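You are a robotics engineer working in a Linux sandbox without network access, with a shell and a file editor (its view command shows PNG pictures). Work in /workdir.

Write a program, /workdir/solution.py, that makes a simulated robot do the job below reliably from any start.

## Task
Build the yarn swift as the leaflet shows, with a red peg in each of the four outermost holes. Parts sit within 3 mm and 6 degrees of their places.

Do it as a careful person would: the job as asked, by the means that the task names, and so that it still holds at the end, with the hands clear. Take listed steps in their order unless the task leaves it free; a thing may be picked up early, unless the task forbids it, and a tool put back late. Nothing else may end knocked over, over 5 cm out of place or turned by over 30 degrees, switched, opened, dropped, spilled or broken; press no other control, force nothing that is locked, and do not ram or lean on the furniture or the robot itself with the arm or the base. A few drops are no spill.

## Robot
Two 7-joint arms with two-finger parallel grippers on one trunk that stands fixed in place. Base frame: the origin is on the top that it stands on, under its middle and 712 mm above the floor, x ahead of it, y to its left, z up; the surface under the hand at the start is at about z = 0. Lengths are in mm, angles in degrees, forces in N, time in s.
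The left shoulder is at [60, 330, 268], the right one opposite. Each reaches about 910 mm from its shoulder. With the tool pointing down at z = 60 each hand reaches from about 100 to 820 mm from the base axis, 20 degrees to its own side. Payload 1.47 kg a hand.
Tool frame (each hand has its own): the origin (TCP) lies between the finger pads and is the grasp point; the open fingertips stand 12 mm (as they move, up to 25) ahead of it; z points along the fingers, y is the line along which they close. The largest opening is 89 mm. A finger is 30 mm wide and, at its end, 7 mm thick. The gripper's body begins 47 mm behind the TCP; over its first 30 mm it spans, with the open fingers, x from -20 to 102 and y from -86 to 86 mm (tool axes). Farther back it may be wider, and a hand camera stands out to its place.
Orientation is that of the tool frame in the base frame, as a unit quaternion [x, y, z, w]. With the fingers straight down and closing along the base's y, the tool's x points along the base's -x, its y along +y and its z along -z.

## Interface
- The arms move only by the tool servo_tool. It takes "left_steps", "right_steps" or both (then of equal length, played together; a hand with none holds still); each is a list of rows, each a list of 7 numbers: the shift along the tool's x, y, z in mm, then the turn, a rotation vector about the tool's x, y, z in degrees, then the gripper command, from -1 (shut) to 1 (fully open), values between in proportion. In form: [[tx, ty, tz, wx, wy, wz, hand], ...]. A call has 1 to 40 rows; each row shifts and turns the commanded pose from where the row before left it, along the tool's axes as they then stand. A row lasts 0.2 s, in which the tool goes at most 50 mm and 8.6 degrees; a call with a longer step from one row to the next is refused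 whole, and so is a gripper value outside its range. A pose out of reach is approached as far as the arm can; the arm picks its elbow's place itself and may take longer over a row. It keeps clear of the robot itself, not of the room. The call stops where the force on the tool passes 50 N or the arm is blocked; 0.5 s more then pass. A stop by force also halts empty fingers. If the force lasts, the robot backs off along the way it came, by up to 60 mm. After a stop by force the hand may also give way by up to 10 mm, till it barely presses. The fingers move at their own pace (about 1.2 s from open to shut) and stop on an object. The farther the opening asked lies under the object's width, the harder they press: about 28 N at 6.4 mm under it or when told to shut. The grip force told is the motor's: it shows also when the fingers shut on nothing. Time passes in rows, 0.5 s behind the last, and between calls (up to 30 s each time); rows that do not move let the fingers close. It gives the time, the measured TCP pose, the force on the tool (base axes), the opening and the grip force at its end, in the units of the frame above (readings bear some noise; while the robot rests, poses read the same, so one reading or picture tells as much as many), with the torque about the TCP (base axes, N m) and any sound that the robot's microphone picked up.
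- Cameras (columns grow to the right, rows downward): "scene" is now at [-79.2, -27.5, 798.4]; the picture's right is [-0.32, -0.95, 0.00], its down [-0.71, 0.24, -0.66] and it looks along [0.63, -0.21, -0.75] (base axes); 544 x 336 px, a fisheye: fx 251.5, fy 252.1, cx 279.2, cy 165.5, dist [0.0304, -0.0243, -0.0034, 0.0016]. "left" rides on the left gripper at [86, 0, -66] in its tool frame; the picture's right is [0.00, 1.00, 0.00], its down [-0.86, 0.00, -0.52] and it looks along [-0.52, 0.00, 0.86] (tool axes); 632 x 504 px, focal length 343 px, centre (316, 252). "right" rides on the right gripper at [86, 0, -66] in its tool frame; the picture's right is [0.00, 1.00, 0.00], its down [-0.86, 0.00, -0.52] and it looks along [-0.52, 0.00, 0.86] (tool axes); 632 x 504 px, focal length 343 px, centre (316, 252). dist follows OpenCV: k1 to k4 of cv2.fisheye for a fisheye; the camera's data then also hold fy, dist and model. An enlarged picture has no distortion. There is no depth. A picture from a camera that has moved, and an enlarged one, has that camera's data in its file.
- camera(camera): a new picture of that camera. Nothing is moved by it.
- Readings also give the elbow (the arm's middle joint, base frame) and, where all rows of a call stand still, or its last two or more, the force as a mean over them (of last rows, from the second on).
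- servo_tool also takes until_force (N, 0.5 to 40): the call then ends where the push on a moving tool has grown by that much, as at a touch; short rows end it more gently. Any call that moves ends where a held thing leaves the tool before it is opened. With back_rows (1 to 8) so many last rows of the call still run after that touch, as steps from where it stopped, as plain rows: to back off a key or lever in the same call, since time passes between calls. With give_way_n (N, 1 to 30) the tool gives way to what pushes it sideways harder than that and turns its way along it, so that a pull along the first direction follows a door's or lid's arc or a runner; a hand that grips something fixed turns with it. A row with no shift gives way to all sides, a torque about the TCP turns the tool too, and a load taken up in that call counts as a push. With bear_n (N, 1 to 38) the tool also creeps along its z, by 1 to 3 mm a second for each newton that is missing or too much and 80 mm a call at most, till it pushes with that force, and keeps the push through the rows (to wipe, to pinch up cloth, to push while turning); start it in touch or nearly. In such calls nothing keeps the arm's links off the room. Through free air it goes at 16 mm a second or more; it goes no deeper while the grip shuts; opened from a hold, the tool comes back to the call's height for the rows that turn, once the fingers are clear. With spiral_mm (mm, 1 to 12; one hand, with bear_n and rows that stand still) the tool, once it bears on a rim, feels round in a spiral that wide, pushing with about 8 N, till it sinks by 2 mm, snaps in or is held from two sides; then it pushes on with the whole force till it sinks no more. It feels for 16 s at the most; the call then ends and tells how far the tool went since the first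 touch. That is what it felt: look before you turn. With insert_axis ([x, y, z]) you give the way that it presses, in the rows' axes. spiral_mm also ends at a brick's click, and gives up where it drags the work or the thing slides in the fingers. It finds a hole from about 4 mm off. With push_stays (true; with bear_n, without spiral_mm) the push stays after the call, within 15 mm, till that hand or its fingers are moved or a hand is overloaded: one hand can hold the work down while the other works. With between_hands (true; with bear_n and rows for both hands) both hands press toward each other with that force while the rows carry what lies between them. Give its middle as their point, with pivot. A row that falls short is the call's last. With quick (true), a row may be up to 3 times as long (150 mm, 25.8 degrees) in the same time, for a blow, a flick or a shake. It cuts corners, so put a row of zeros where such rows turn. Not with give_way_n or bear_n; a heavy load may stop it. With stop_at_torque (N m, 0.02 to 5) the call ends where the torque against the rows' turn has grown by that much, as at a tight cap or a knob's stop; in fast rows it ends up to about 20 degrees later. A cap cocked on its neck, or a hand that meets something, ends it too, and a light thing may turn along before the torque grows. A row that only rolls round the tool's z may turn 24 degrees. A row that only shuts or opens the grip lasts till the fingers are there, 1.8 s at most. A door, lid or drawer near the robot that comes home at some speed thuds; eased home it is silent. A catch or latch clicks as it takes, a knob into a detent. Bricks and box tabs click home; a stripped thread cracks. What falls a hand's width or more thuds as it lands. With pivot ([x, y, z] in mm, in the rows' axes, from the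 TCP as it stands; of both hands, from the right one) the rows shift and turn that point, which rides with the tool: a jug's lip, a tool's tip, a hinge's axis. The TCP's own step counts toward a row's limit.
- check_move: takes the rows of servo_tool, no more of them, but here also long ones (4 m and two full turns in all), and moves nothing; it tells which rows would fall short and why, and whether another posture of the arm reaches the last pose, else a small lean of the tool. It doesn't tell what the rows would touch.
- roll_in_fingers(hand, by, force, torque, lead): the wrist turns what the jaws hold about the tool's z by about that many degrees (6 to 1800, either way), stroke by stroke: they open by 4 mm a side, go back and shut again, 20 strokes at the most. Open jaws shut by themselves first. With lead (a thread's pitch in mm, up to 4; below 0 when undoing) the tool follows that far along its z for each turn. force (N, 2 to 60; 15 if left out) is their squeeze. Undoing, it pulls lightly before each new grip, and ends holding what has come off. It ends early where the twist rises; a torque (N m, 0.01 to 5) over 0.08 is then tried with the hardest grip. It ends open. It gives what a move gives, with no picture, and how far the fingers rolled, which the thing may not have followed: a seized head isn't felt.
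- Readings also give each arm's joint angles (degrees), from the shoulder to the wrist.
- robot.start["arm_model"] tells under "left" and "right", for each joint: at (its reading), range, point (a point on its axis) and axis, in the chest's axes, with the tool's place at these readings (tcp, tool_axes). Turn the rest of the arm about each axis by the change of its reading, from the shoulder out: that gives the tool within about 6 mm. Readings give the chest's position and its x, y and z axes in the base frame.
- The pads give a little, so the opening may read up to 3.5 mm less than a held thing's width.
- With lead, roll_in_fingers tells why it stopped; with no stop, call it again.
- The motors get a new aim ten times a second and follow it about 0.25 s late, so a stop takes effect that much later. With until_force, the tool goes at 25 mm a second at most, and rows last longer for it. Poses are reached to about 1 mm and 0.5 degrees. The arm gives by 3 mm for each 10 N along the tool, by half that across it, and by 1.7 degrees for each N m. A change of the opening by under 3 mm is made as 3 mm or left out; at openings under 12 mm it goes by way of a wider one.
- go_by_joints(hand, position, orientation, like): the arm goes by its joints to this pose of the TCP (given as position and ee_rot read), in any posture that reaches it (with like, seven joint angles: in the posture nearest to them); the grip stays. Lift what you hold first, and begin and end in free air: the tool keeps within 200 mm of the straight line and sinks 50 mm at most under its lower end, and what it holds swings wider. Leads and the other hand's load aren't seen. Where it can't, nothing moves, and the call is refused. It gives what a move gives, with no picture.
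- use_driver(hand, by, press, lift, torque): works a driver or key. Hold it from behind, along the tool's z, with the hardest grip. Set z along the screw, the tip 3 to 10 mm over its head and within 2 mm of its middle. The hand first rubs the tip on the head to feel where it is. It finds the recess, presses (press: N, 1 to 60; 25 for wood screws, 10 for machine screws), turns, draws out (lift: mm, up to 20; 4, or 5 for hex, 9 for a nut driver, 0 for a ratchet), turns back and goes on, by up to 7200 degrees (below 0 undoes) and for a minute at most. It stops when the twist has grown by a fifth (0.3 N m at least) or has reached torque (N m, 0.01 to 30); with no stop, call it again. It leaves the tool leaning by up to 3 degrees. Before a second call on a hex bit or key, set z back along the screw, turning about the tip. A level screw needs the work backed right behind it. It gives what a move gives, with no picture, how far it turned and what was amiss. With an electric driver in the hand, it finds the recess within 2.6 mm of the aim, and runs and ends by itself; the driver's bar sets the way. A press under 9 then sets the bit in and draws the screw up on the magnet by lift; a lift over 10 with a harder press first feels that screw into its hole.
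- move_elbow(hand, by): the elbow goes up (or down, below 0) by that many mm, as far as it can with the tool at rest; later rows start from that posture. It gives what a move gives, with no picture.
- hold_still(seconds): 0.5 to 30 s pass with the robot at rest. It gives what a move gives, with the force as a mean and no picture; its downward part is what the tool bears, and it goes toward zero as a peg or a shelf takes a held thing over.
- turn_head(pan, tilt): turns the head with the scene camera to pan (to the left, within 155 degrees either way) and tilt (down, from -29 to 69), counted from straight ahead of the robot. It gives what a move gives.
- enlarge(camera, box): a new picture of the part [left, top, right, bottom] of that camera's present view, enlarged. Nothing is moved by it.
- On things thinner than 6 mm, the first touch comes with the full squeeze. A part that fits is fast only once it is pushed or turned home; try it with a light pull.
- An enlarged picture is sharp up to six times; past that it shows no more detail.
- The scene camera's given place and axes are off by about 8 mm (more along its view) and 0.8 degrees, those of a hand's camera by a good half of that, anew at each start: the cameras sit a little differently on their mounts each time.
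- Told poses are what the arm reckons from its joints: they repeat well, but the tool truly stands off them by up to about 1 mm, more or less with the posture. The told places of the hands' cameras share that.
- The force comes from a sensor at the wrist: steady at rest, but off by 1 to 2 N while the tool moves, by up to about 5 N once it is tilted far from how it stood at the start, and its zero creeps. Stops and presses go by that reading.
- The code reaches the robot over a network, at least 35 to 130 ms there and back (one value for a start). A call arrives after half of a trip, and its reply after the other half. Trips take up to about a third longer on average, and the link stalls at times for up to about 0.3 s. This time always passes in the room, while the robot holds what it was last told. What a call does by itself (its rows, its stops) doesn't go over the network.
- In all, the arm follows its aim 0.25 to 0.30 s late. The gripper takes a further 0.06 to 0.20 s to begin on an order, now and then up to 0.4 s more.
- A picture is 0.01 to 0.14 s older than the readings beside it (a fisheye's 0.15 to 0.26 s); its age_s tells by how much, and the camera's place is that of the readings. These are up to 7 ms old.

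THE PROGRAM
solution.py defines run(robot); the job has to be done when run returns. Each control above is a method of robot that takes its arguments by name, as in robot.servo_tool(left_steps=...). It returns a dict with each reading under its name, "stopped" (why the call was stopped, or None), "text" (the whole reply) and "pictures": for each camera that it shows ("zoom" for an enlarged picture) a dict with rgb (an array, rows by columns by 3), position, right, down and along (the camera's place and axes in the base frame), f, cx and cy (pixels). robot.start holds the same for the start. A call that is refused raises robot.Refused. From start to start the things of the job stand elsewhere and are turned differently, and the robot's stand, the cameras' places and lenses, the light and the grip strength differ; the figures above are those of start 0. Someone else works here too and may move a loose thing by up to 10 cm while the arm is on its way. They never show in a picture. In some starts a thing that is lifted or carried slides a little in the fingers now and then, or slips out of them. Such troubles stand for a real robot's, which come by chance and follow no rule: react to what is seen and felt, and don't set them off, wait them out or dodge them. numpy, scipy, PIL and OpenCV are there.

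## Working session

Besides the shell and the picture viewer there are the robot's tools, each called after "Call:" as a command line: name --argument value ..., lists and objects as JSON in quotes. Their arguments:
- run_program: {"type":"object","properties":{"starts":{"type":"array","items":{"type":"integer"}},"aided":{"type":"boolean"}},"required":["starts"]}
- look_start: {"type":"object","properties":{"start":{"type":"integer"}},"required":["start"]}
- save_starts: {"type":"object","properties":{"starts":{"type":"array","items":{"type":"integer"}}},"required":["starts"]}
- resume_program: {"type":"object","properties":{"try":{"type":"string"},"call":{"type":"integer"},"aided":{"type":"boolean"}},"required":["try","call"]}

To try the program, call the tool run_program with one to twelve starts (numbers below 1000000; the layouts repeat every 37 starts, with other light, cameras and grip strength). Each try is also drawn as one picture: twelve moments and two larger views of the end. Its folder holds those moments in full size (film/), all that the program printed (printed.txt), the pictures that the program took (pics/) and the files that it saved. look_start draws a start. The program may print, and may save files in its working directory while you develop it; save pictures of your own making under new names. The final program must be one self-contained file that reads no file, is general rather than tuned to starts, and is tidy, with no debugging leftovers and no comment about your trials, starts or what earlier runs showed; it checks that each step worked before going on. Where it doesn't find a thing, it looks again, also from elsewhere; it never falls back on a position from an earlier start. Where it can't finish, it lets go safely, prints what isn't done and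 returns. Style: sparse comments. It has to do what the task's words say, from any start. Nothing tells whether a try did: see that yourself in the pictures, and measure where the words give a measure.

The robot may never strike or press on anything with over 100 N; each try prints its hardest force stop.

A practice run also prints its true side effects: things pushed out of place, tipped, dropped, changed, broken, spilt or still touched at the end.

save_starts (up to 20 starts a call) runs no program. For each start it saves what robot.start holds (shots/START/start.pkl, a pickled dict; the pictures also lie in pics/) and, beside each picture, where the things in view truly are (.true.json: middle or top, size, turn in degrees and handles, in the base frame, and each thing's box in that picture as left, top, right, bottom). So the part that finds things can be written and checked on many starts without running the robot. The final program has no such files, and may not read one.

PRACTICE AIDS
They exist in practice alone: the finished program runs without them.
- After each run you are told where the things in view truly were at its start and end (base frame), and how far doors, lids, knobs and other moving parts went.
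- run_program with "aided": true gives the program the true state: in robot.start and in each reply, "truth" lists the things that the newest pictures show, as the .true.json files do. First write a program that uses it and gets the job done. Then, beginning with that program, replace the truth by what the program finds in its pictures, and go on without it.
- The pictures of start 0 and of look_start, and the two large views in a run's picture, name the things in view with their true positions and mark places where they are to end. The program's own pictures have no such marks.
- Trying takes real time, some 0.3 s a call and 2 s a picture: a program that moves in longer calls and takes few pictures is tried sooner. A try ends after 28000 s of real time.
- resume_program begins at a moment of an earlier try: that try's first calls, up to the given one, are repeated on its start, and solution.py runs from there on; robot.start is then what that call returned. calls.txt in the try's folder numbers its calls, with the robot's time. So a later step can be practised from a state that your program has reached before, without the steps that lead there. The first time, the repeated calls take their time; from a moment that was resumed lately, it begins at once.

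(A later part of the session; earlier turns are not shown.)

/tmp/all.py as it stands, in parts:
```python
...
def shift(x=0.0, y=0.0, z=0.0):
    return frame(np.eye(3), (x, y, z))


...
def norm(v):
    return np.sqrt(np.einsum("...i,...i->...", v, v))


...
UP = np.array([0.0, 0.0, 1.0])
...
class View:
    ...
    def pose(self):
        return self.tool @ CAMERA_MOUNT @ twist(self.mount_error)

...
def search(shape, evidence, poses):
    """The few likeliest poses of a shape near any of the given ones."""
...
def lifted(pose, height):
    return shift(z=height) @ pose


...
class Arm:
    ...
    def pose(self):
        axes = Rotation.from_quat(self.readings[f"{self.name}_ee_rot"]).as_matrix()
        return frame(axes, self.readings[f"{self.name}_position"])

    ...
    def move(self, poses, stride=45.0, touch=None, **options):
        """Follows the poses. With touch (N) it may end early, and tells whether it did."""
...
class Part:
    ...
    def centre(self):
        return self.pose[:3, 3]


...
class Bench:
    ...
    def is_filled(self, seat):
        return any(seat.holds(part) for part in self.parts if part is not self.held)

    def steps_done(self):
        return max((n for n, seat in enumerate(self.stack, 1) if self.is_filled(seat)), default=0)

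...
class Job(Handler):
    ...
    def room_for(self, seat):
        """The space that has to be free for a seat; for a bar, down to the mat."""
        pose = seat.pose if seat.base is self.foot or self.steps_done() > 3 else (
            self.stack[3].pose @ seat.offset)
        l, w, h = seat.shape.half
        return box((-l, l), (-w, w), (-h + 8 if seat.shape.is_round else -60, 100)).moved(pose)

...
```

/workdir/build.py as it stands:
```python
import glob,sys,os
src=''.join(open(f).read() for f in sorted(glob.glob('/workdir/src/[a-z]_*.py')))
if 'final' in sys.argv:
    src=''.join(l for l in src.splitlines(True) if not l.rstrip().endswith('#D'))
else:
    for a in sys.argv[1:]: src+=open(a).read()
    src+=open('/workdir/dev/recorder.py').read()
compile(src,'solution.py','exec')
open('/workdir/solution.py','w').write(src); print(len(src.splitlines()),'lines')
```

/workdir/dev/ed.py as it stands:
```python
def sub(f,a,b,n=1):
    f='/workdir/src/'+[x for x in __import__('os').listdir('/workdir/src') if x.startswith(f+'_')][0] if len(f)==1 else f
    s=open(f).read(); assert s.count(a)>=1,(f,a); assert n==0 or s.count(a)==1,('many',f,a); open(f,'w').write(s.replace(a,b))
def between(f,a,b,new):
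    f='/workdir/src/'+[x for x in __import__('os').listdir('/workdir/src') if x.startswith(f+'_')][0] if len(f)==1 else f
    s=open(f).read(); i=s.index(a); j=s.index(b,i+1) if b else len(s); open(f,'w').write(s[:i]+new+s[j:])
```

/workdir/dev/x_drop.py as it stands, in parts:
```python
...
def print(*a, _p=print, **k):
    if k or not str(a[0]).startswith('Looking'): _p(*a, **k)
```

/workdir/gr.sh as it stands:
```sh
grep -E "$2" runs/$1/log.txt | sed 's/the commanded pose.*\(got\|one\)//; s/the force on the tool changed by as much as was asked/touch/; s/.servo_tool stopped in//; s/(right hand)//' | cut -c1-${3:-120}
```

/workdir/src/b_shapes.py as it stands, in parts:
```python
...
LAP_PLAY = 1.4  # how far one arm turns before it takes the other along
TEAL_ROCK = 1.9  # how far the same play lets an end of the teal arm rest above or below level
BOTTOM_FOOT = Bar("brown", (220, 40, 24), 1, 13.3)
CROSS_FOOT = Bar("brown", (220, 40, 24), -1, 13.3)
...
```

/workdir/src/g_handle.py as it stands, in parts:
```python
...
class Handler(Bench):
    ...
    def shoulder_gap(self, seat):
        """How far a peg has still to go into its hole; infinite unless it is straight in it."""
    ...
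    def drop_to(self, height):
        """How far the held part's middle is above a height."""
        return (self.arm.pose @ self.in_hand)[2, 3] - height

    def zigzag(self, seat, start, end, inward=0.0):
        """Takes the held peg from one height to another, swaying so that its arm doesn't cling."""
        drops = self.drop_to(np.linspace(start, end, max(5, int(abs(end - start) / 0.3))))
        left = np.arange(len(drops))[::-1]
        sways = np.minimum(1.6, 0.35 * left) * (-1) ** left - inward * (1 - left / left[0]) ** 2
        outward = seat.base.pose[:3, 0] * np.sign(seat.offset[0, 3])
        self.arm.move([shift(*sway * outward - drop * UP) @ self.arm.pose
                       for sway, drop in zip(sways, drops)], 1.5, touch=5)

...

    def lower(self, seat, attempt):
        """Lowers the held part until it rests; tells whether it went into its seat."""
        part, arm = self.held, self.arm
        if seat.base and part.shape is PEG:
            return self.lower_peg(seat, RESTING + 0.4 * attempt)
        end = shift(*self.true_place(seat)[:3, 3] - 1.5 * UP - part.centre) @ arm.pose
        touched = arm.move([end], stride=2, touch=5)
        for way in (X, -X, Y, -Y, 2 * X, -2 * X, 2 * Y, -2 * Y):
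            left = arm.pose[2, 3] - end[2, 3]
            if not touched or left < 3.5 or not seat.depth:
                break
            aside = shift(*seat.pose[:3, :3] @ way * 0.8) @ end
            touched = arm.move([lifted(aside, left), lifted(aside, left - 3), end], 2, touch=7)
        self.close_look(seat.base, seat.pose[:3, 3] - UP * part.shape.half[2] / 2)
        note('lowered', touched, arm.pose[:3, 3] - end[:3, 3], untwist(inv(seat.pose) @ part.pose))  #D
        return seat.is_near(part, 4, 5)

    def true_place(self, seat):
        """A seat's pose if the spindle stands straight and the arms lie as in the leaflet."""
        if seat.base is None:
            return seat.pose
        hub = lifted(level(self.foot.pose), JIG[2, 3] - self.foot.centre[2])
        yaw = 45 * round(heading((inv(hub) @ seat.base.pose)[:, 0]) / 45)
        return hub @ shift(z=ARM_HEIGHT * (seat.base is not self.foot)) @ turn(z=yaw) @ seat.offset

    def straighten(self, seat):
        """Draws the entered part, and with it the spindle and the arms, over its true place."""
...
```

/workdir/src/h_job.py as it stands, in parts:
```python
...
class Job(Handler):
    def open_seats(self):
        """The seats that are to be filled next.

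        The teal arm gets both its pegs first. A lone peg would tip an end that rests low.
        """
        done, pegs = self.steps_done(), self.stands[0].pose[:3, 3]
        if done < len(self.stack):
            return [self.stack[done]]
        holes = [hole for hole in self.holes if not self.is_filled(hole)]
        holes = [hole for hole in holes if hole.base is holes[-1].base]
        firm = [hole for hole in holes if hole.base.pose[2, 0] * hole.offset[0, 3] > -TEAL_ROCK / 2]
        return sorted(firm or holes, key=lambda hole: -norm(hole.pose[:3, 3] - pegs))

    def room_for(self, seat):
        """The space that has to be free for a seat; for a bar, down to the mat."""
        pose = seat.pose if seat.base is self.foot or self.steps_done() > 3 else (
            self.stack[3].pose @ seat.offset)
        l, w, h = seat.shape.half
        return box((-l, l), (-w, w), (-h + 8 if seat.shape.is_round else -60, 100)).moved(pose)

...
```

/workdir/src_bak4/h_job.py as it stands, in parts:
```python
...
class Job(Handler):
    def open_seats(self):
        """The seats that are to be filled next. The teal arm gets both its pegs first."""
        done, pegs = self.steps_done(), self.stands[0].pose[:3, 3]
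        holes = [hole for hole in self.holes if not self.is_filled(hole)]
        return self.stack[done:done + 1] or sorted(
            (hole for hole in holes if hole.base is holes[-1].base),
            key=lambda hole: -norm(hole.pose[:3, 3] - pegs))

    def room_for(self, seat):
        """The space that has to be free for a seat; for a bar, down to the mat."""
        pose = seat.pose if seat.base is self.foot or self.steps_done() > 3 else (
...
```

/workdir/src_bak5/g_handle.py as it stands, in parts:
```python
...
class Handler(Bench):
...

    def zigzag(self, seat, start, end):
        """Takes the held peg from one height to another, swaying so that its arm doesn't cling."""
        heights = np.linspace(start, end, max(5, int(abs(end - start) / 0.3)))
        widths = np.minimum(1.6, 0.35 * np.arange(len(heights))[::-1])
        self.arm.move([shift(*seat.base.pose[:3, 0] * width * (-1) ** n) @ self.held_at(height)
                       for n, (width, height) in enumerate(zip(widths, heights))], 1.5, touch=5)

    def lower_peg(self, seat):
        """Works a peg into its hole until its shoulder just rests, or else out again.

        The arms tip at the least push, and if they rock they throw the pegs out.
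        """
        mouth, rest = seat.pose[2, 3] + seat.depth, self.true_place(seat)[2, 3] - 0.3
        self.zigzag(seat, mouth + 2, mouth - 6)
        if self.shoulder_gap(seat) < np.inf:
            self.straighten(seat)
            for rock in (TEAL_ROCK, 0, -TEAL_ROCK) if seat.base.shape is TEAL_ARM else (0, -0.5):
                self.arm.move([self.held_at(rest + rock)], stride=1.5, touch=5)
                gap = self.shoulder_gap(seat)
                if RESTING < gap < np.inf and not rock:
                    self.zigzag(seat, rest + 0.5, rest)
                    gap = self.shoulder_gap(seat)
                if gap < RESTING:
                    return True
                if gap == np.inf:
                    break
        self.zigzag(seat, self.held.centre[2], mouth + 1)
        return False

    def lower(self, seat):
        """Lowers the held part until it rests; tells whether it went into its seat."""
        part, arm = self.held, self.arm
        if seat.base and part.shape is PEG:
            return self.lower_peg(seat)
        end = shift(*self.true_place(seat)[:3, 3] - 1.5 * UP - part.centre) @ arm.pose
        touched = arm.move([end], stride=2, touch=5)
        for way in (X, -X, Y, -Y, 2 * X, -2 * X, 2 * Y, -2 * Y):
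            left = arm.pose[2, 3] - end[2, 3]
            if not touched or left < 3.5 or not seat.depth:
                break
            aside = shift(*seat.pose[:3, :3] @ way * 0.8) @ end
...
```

```bash
cd /workdir && ./gr.sh 099_start177 "=====|swift teal|swift plain|gap|collar|lowered" 150 | awk -F'[][ ]' '$2>=225 && $2<=340' | cut -c1-140 | head -60
```

```text
[232 350] lowered False [ 0.6 -0.3  1.2] [-0.6 -0.5 -0.3  0.1  0.4 -0.3]
[239 363] swift plain arm 1 0.89 [-0.1 -0.1  0.2  0.4  0.2  0. ] T [285.0, -250.0, 61.0] -45.0/0 e[0.5 0.5 0. ]
[240 364] ===== teal arm
[259 393] swift plain arm 1 0.89 [-0.4  0.1 -0.2  0.1 -0.2  0.1] T [285.0, -250.0, 61.0] -45.0/0 e[-0.2  0.5 -0.2]
[262 396] swift plain arm 1 0.90 [-0.1  0.1 -0.  -0.   0.   0.1] T [285.0, -250.0, 61.0] -45.0/0 e[-0.3  0.9 -0.4]
[265 403] swift plain arm 1 0.86 [-0.6  0.6 -0.  -0.1 -0.1  0.5] T [285.0, -249.0, 61.0] -45.0/0 e[-0.9  0.6 -0.6]
[265 403] lowered False [0.5 0.7 1. ] [ 0.5 -1.   0.5 -0.1  0.1 -0.3]
[268 404] swift plain arm 1 0.88 [ 0.5 -0.3  0.1  0.1  0.1 -0.3] T [285.0, -249.0, 61.0] -45.0/0 e[-0.3  0.1 -0.4]
[272 408] swift plain arm 2 0.82 [ 0.1  0.2  0.1  0.1 -0.4  0. ] T [285.0, -249.0, 61.0] -45.0/0 e[-0.3  0.3 -0.3]
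[272 408] swift teal arm 1 0.87 [-0.3 -0.3 -0.   0.1 -0.   0. ] T [285.0, -250.0, 61.0] -135.0/0 e[0.3 0.6 0.1]
[272 408] swift plain arm 1 0.88 [ 0.5 -0.4  0.1  0.   0.4 -0.2] T [285.0, -249.0, 61.0] -45.0/0 e[ 0.2 -0.1 -0.2]
[273 410] ===== peg
[291 434] swift plain arm 2 0.83 [ 0.1  0.1 -0.1 -0.2  0.4 -0.1] T [285.0, -249.0, 61.0] -45.0/0 e[-0.  -0.2 -0.3]
[291 434] swift plain arm 1 0.87 [-0.2 -0.1 -0.   0.  -0.   0.1] T [285.0, -249.0, 61.0] -45.0/0 e[-0.2 -0.3 -0.3]
[291 434] swift teal arm 1 0.80 [-0.   0.3 -0.1  0.1 -0.2 -0.1] T [285.0, -250.0, 61.0] -135.0/0 e[-0.1  0.7 -0.1]
[294 437] swift plain arm 2 0.69 [-0.   0.1 -0.   0.1 -0.  -0.1] T [285.0, -249.0, 61.0] -45.0/0 e[-0.1 -0.4 -0.3]
[294 437] swift plain arm 1 0.58 [-0.3 -0.  -0.1  0.  -0.1  0.1] T [285.0, -249.0, 61.0] -45.0/0 e[-0.4 -0.4 -0.4]
[294 437] swift teal arm 1 0.73 [ 0.2  0.1 -0.   0.1 -0.1  0. ] T [285.0, -250.0, 61.0] -135.0/0 e[ 0.2  0.7 -0.2]
[298 453] swift plain arm 2 0.71 [ 0.  -0.1  0.1 -0.1 -0.2 -0. ] T [285.0, -249.0, 61.0] -45.0/0 e[-0.  -0.5 -0.4]
[298 453] swift plain arm 1 0.60 [ 0.2  0.   0.1  0.   0.  -0.1] T [285.0, -249.0, 61.0] -45.0/0 e[ 0.2 -0.5 -0.2]
[298 453] swift teal arm 1 0.79 [-0.1 -0.1 -0.   0.   0.1  0. ] T [285.0, -250.0, 61.0] -135.0/0 e[ 0.2  0.5 -0.3]
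[298 453] gap 9.8 (9.8) z 111.5 miss 0.2 off 0.2 T [402.0, -134.0, 112.0] -15.0/0 e[-0.1  0.3 -0.5]
[302 457] swift plain arm 2 0.73 [-0. -0.  0.  0. -0. -0.] T [285.0, -249.0, 61.0] -45.0/0 e[ 0.3 -0.6 -0.2]
[302 457] swift plain arm 1 0.62 [ 0.   0.1  0.1 -0.1  0.   0. ] T [285.0, -249.0, 61.0] -45.0/0 e[ 0.4 -0.5 -0.2]
[302 457] swift teal arm 1 0.84 [-0.1 -0.   0.  -0.   0.  -0. ] T [285.0, -250.0, 61.0] -135.0/0 e[ 0.3  0.4 -0.3]
[302 457] gap 0.4 (0.6) z 102.0 miss 0.0 off 0.3 T [402.0, -134.0, 103.0] -15.0/0 e[-0.3  0.3 -1. ]
[306 461] swift plain arm 3 0.80 [-0.3  0.1 -0.  -0.4  0.5 -0.1] T [285.0, -249.0, 61.0] -45.0/0 e[-0.4 -0.5 -0. ]
[306 461] swift plain arm 1 0.91 [ 0.1 -0.2 -0.1  0.2 -0.1 -0.1] T [285.0, -249.0, 61.0] -45.0/0 e[-0.2 -0.7 -0.2]
[306 461] swift teal arm 2 0.81 [ 0.3 -0.3  0.1  0.2  0.2  0.2] T [285.0, -250.0, 61.0] -135.0/0 e[-0.1  0.1  0. ]
[307 463] ===== peg
[325 484] swift plain arm 3 0.87 [-0.1 -0.9 -0.1  0.3 -0.5 -0.2] T [285.0, -249.0, 61.0] -45.0/0 e[ 0.1 -0.6 -0.1]
[325 484] swift plain arm 1 0.59 [-0.   0.   0.   0.2  0.2  0.1] T [285.0, -249.0, 61.0] -45.0/0 e[ 0.1 -0.6 -0.1]
[325 484] swift teal arm 2 0.91 [ 0.1 -0.1 -0.1 -0.4 -0.4 -0. ] T [285.0, -250.0, 61.0] -135.0/0 e[0.3 0.1 0. ]
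[328 487] swift plain arm 3 0.87 [ 0.  -0.1 -0.  -0.4 -0.3  0. ] T [285.0, -249.0, 61.0] -45.0/0 e[-0.  -0.7 -0.1]
[328 487] swift plain arm 1 0.00 [ 0. -0.  0.  0. -0. -0.] T [285.0, -249.0, 61.0] -45.0/0 e[-0.  -0.7 -0.1]
[328 487] swift teal arm 2 0.87 [-0. -0. -0. -0. -0. -0.] T [285.0, -250.0, 61.0] -135.0/0 e[ 0.2 -0.  -0. ]
[332 504] swift plain arm 3 0.86 [ 0.3  0.5 -0.1 -0.1 -0.1 -0. ] T [285.0, -249.0, 61.0] -45.0/0 e[ 0.2 -0.1 -0.1]
[332 504] swift plain arm 1 0.00 [ 0. -0.  0. -0. -0.  0.] T [285.0, -249.0, 61.0] -45.0/0 e[ 0.2 -0.1 -0.1]
[332 504] swift teal arm 2 0.86 [-0.  0. -0. -0.  0.  0.] T [286.0, -249.0, 61.0] -135.0/0 e[-0.6 -0.4 -0.1]
[332 504] gap 8.7 (8.2) z 109.4 miss 0.8 off 1.5 T [169.0, -366.0, 110.0] -75.0/0 e[-1.5  0.1 -0.6]
[336 507] swift plain arm 3 0.87 [ 0.1 -0.  -0.1 -0.1 -0.1  0.1] T [285.0, -249.0, 61.0] -45.0/0 e[ 0.4 -0.1 -0.2]
[336 507] swift plain arm 1 0.00 [-0.  0.  0.  0.  0.  0.] T [285.0, -249.0, 61.0] -45.0/0 e[ 0.4 -0.1 -0.2]
[336 507] swift teal arm 2 0.88 [-0.   0.  -0.1 -0.   0.   0. ] T [286.0, -250.0, 61.0] -135.0/0 e[-0.4  0.6 -0.2]
[336 507] gap 1.8 (1.5) z 102.3 miss 0.5 off 1.0 T [169.0, -366.0, 103.0] -75.0/0 e[-1.   0.2 -0.7]
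[339 509] swift plain arm 3 0.87 [-0.1  0.1 -0.1  0.1  0.  -0. ] T [285.0, -249.0, 61.0] -45.0/0 e[ 0.5  0.1 -0.3]
[339 509] swift plain arm 1 0.00 [ 0.  0.  0.  0. -0. -0.] T [285.0, -249.0, 61.0] -45.0/0 e[ 0.5  0.1 -0.3]
[339 509] swift teal arm 2 0.87 [-0.   0.  -0.1  0.   0.   0. ] T [286.0, -250.0, 61.0] -135.0/0 e[-0.5  0.8 -0.4]
[339 509] gap 0.9 (0.6) z 101.1 miss 0.4 off 0.9 T [169.0, -366.0, 102.0] -75.0/0 e[-1.   0.4 -0.9]
```

```bash
cd /workdir && cat > dev/stage.py <<'E'
import glob,re,numpy as np
def T(l):
    m=re.search(r'T \[([^\]]*)\] (-?[\d.]+)/(\d+)',l)
    return ([float(x) for x in m[1].split(',')],float(m[2]),int(m[3])) if m else None
rows=[]
for f in sorted(glob.glob('/workdir/runs/*/log.txt')):
    run=f.split('/')[3]
    if run<'035' or run[:3] in('038','039','054'): continue
    txt=open(f).read()
    if 'plan collar' not in txt: continue
    blocks=txt.split('===== ')
    col=None; n=0
    for b in blocks:
        L=b.split('\n')
        if b.startswith('collar'):
            c=[T(l) for l in L if 'locate collar' in l and T(l)]
            if c: col=c[-1][1]
        if not b.startswith('peg') or col is None: continue
        G=[(float(re.search(r'gap (-?[\d.]+)',l)[1]),float(re.search(r' z (-?[\d.]+)',l)[1]),T(l)[0][2],k) for k,l in enumerate(L) if '] gap' in l and T(l)]
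        if not G: continue
        n+=1
        after=[l for l in L[G[-1][3]:] if 'locate peg' in l or 'MISS peg' in l]
        t=T(after[0]) if after else None
        rows.append((run,abs((col+22.5)%45-22.5),n,G[-1][:3],t and t[0][2],"isn't where it was put" in b,[g[:2] for g in G]))
import collections
for name,sel in (('corner',lambda r:r[1]<=9),('between',lambda r:9<r[1]<=15),('flat',lambda r:r[1]>15)):
    for n in (1,2,3,4):
        s=[r for r in rows if sel(r) and r[2]==n]
        print(name,n,len(s),'true z at release',sorted(collections.Counter(int(r[3][2]) for r in s).items()),'after',sorted(collections.Counter(int(r[4] or 0) for r in s).items()),'kicks',sum(r[5] for r in s),'gap %.2f %.2f'%(np.mean([r[3][0] for r in s]),np.std([r[3][0] for r in s])))
for r in rows:
    if r[1]<=9 and (r[3][1]>101.7 or r[3][1]<99.7 or r[5]): print(r)
E
python dev/stage.py
```

```text
corner 1 48 true z at release [(99, 1), (100, 14), (101, 22), (102, 9), (103, 2)] after [(100, 3), (101, 45)] kicks 0 gap 0.31 0.47
corner 2 48 true z at release [(100, 3), (101, 39), (102, 6)] after [(101, 48)] kicks 0 gap 0.41 0.37
corner 3 48 true z at release [(99, 1), (100, 11), (101, 32), (102, 4)] after [(101, 48)] kicks 0 gap 0.31 0.41
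corner 4 46 true z at release [(100, 7), (101, 33), (102, 6)] after [(101, 46)] kicks 0 gap 0.34 0.34
between 1 24 true z at release [(100, 5), (101, 11), (102, 5), (103, 2), (104, 1)] after [(100, 7), (101, 15), (103, 2)] kicks 0 gap 0.28 0.51
between 2 22 true z at release [(101, 17), (102, 3), (103, 2)] after [(100, 3), (101, 15), (102, 4)] kicks 0 gap 0.51 0.30
between 3 22 true z at release [(100, 3), (101, 17), (102, 2)] after [(101, 21), (123, 1)] kicks 0 gap 0.47 0.42
between 4 22 true z at release [(99, 1), (100, 6), (101, 13), (102, 2)] after [(101, 21), (123, 1)] kicks 0 gap 0.46 0.43
flat 1 19 true z at release [(98, 1), (99, 4), (100, 2), (101, 3), (102, 4), (103, 5)] after [(99, 8), (101, 2), (102, 2), (103, 7)] kicks 0 gap 0.39 0.36
flat 2 19 true z at release [(98, 2), (99, 5), (100, 2), (101, 2), (102, 4), (103, 4)] after [(78, 1), (99, 10), (103, 8)] kicks 1 gap 0.57 0.45
flat 3 19 true z at release [(101, 18), (102, 1)] after [(101, 18), (128, 1)] kicks 0 gap 0.45 0.40
flat 4 19 true z at release [(99, 1), (100, 2), (101, 12), (102, 4)] after [(99, 1), (101, 18)] kicks 0 gap 0.50 0.26
('035_start19', 6.0, 1, (1.1, 102.5, 102.0), 101.0, False, [(8.6, 110.1), (1.1, 102.5)])
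('035_start20', 3.0, 1, (0.9, 101.8, 102.0), 101.0, False, [(9.2, 110.0), (0.9, 101.8)])
('037_start44', 3.0, 1, (1.1, 102.1, 102.0), 101.0, False, [(8.8, 109.9), (1.2, 102.4), (0.4, 100.1), (1.1, 102.1)])
('037_start49', 2.0, 1, (0.5, 102.3, 103.0), 101.0, False, [(9.6, 111.2), (0.5, 102.3)])
('040_start57', 6.0, 1, (0.4, 102.1, 102.0), 100.0, False, [(9.4, 111.3), (0.4, 102.1)])
('040_start61', 7.0, 1, (0.6, 102.5, 102.0), 101.0, False, [(9.0, 110.4), (0.6, 102.5)])
('041_start49', 2.0, 1, (0.7, 102.2, 102.0), 101.0, False, [(10.2, 111.0), (0.7, 102.2)])
('048_start79', 5.0, 1, (0.8, 102.3, 102.0), 100.0, False, [(8.3, 109.5), (0.8, 102.3)])
('048_start87', 1.0, 1, (0.5, 102.8, 102.0), 101.0, False, [(9.6, 112.3), (0.5, 102.8)])
('055_start111', 5.0, 1, (-0.1, 102.5, 102.0), 101.0, False, [(9.4, 111.7), (-0.1, 102.5)])
('096_start168', 3.0, 3, (-0.8, 99.5, 100.0), 101.0, False, [(9.2, 110.2), (-0.8, 99.5)])
('099_start177', 2.0, 1, (0.4, 102.0, 103.0), 101.0, False, [(9.8, 111.5), (0.4, 102.0)])
```

```bash
cd /workdir && for r in 050 051 059 061 079 081 082 089; do for d in runs/${r}_*; do echo $d $(grep -h "collar" $d/log.txt 2>/dev/null | grep " T " | head -1 | sed 's/.* T //' | cut -c1-40); done; done; python - <<'E'
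exec(open('/workdir/dev/ed.py').read())
between('g','''    def zigzag(self, seat, start, end, inward=0.0):''','''    def lower(self, seat, attempt):''','''    def zigzag(self, seat, start, end):
        """Takes the held peg from one height to another, swaying so that its arm doesn't cling."""
        drops = self.drop_to(np.linspace(start, end, max(5, int(abs(end - start) / 0.3))))
        left = np.arange(len(drops))[::-1]
        sways = np.minimum(1.6, 0.35 * left) * (-1) ** left
        outward = seat.base.pose[:3, 0] * np.sign(seat.offset[0, 3])
        self.arm.move([shift(*sway * outward - drop * UP) @ self.arm.pose
                       for sway, drop in zip(sways, drops)], 1.5, touch=5)

    def gap_at(self, seat, height):
        for tolerance in (0.3, 0.5, 0.6, 0.7):
            if abs(self.drop_to(height)) > tolerance:
                self.arm.move([lifted(self.arm.pose, -0.85 * self.drop_to(height))], 1.5, touch=5)
        return self.shoulder_gap(seat)

    def settle(self, seat, resting):
        """Lowers an entered peg; tells whether its shoulder came to rest on the arm."""
        rest = self.true_place(seat)[2, 3] - 0.35
        gap = self.gap_at(seat, rest)
        if resting < gap < np.inf:
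            self.zigzag(seat, rest + 0.5, rest)
            gap = self.gap_at(seat, rest)
        if resting < gap < np.inf:
            gap = self.gap_at(seat, rest - 0.8)
        return gap < resting + 0.2

    def lower_peg(self, seat, resting):
        """Works a peg into its hole until its shoulder just rests, or else out again.

        The arms tip at the least push, and if they rock they throw the pegs out.
        """
        mouth = seat.pose[2, 3] + seat.depth
        self.zigzag(seat, mouth + 2, mouth - 6)
        if self.shoulder_gap(seat) < np.inf:
            self.straighten(seat)
            if self.settle(seat, resting):
                return True
        self.zigzag(seat, self.held.centre[2], mouth + 1)
        return False

''')
sub('b','''TEAL_ROCK = 1.9  # how far the same play lets an end of the teal arm rest above or below level
''','')
between('h','''        """The seats that are to be filled next.
''','''    def room_for(''','''        """The seats that are to be filled next. The teal arm gets both its pegs first."""
        done, pegs = self.steps_done(), self.stands[0].pose[:3, 3]
        if done < len(self.stack):
            return [self.stack[done]]
        holes = [hole for hole in self.holes if not self.is_filled(hole)]
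        return sorted((hole for hole in holes if hole.base is holes[-1].base),
                      key=lambda hole: -norm(hole.pose[:3, 3] - pegs))

''')
E
grep -n "TEAL_ROCK" src/*.py; python build.py
```

```text
runs/050_start97
runs/051_start97
runs/059_start127
runs/061_start127
runs/079_start151
runs/081_start137
runs/082_start137
runs/089_start137
2123 lines
```

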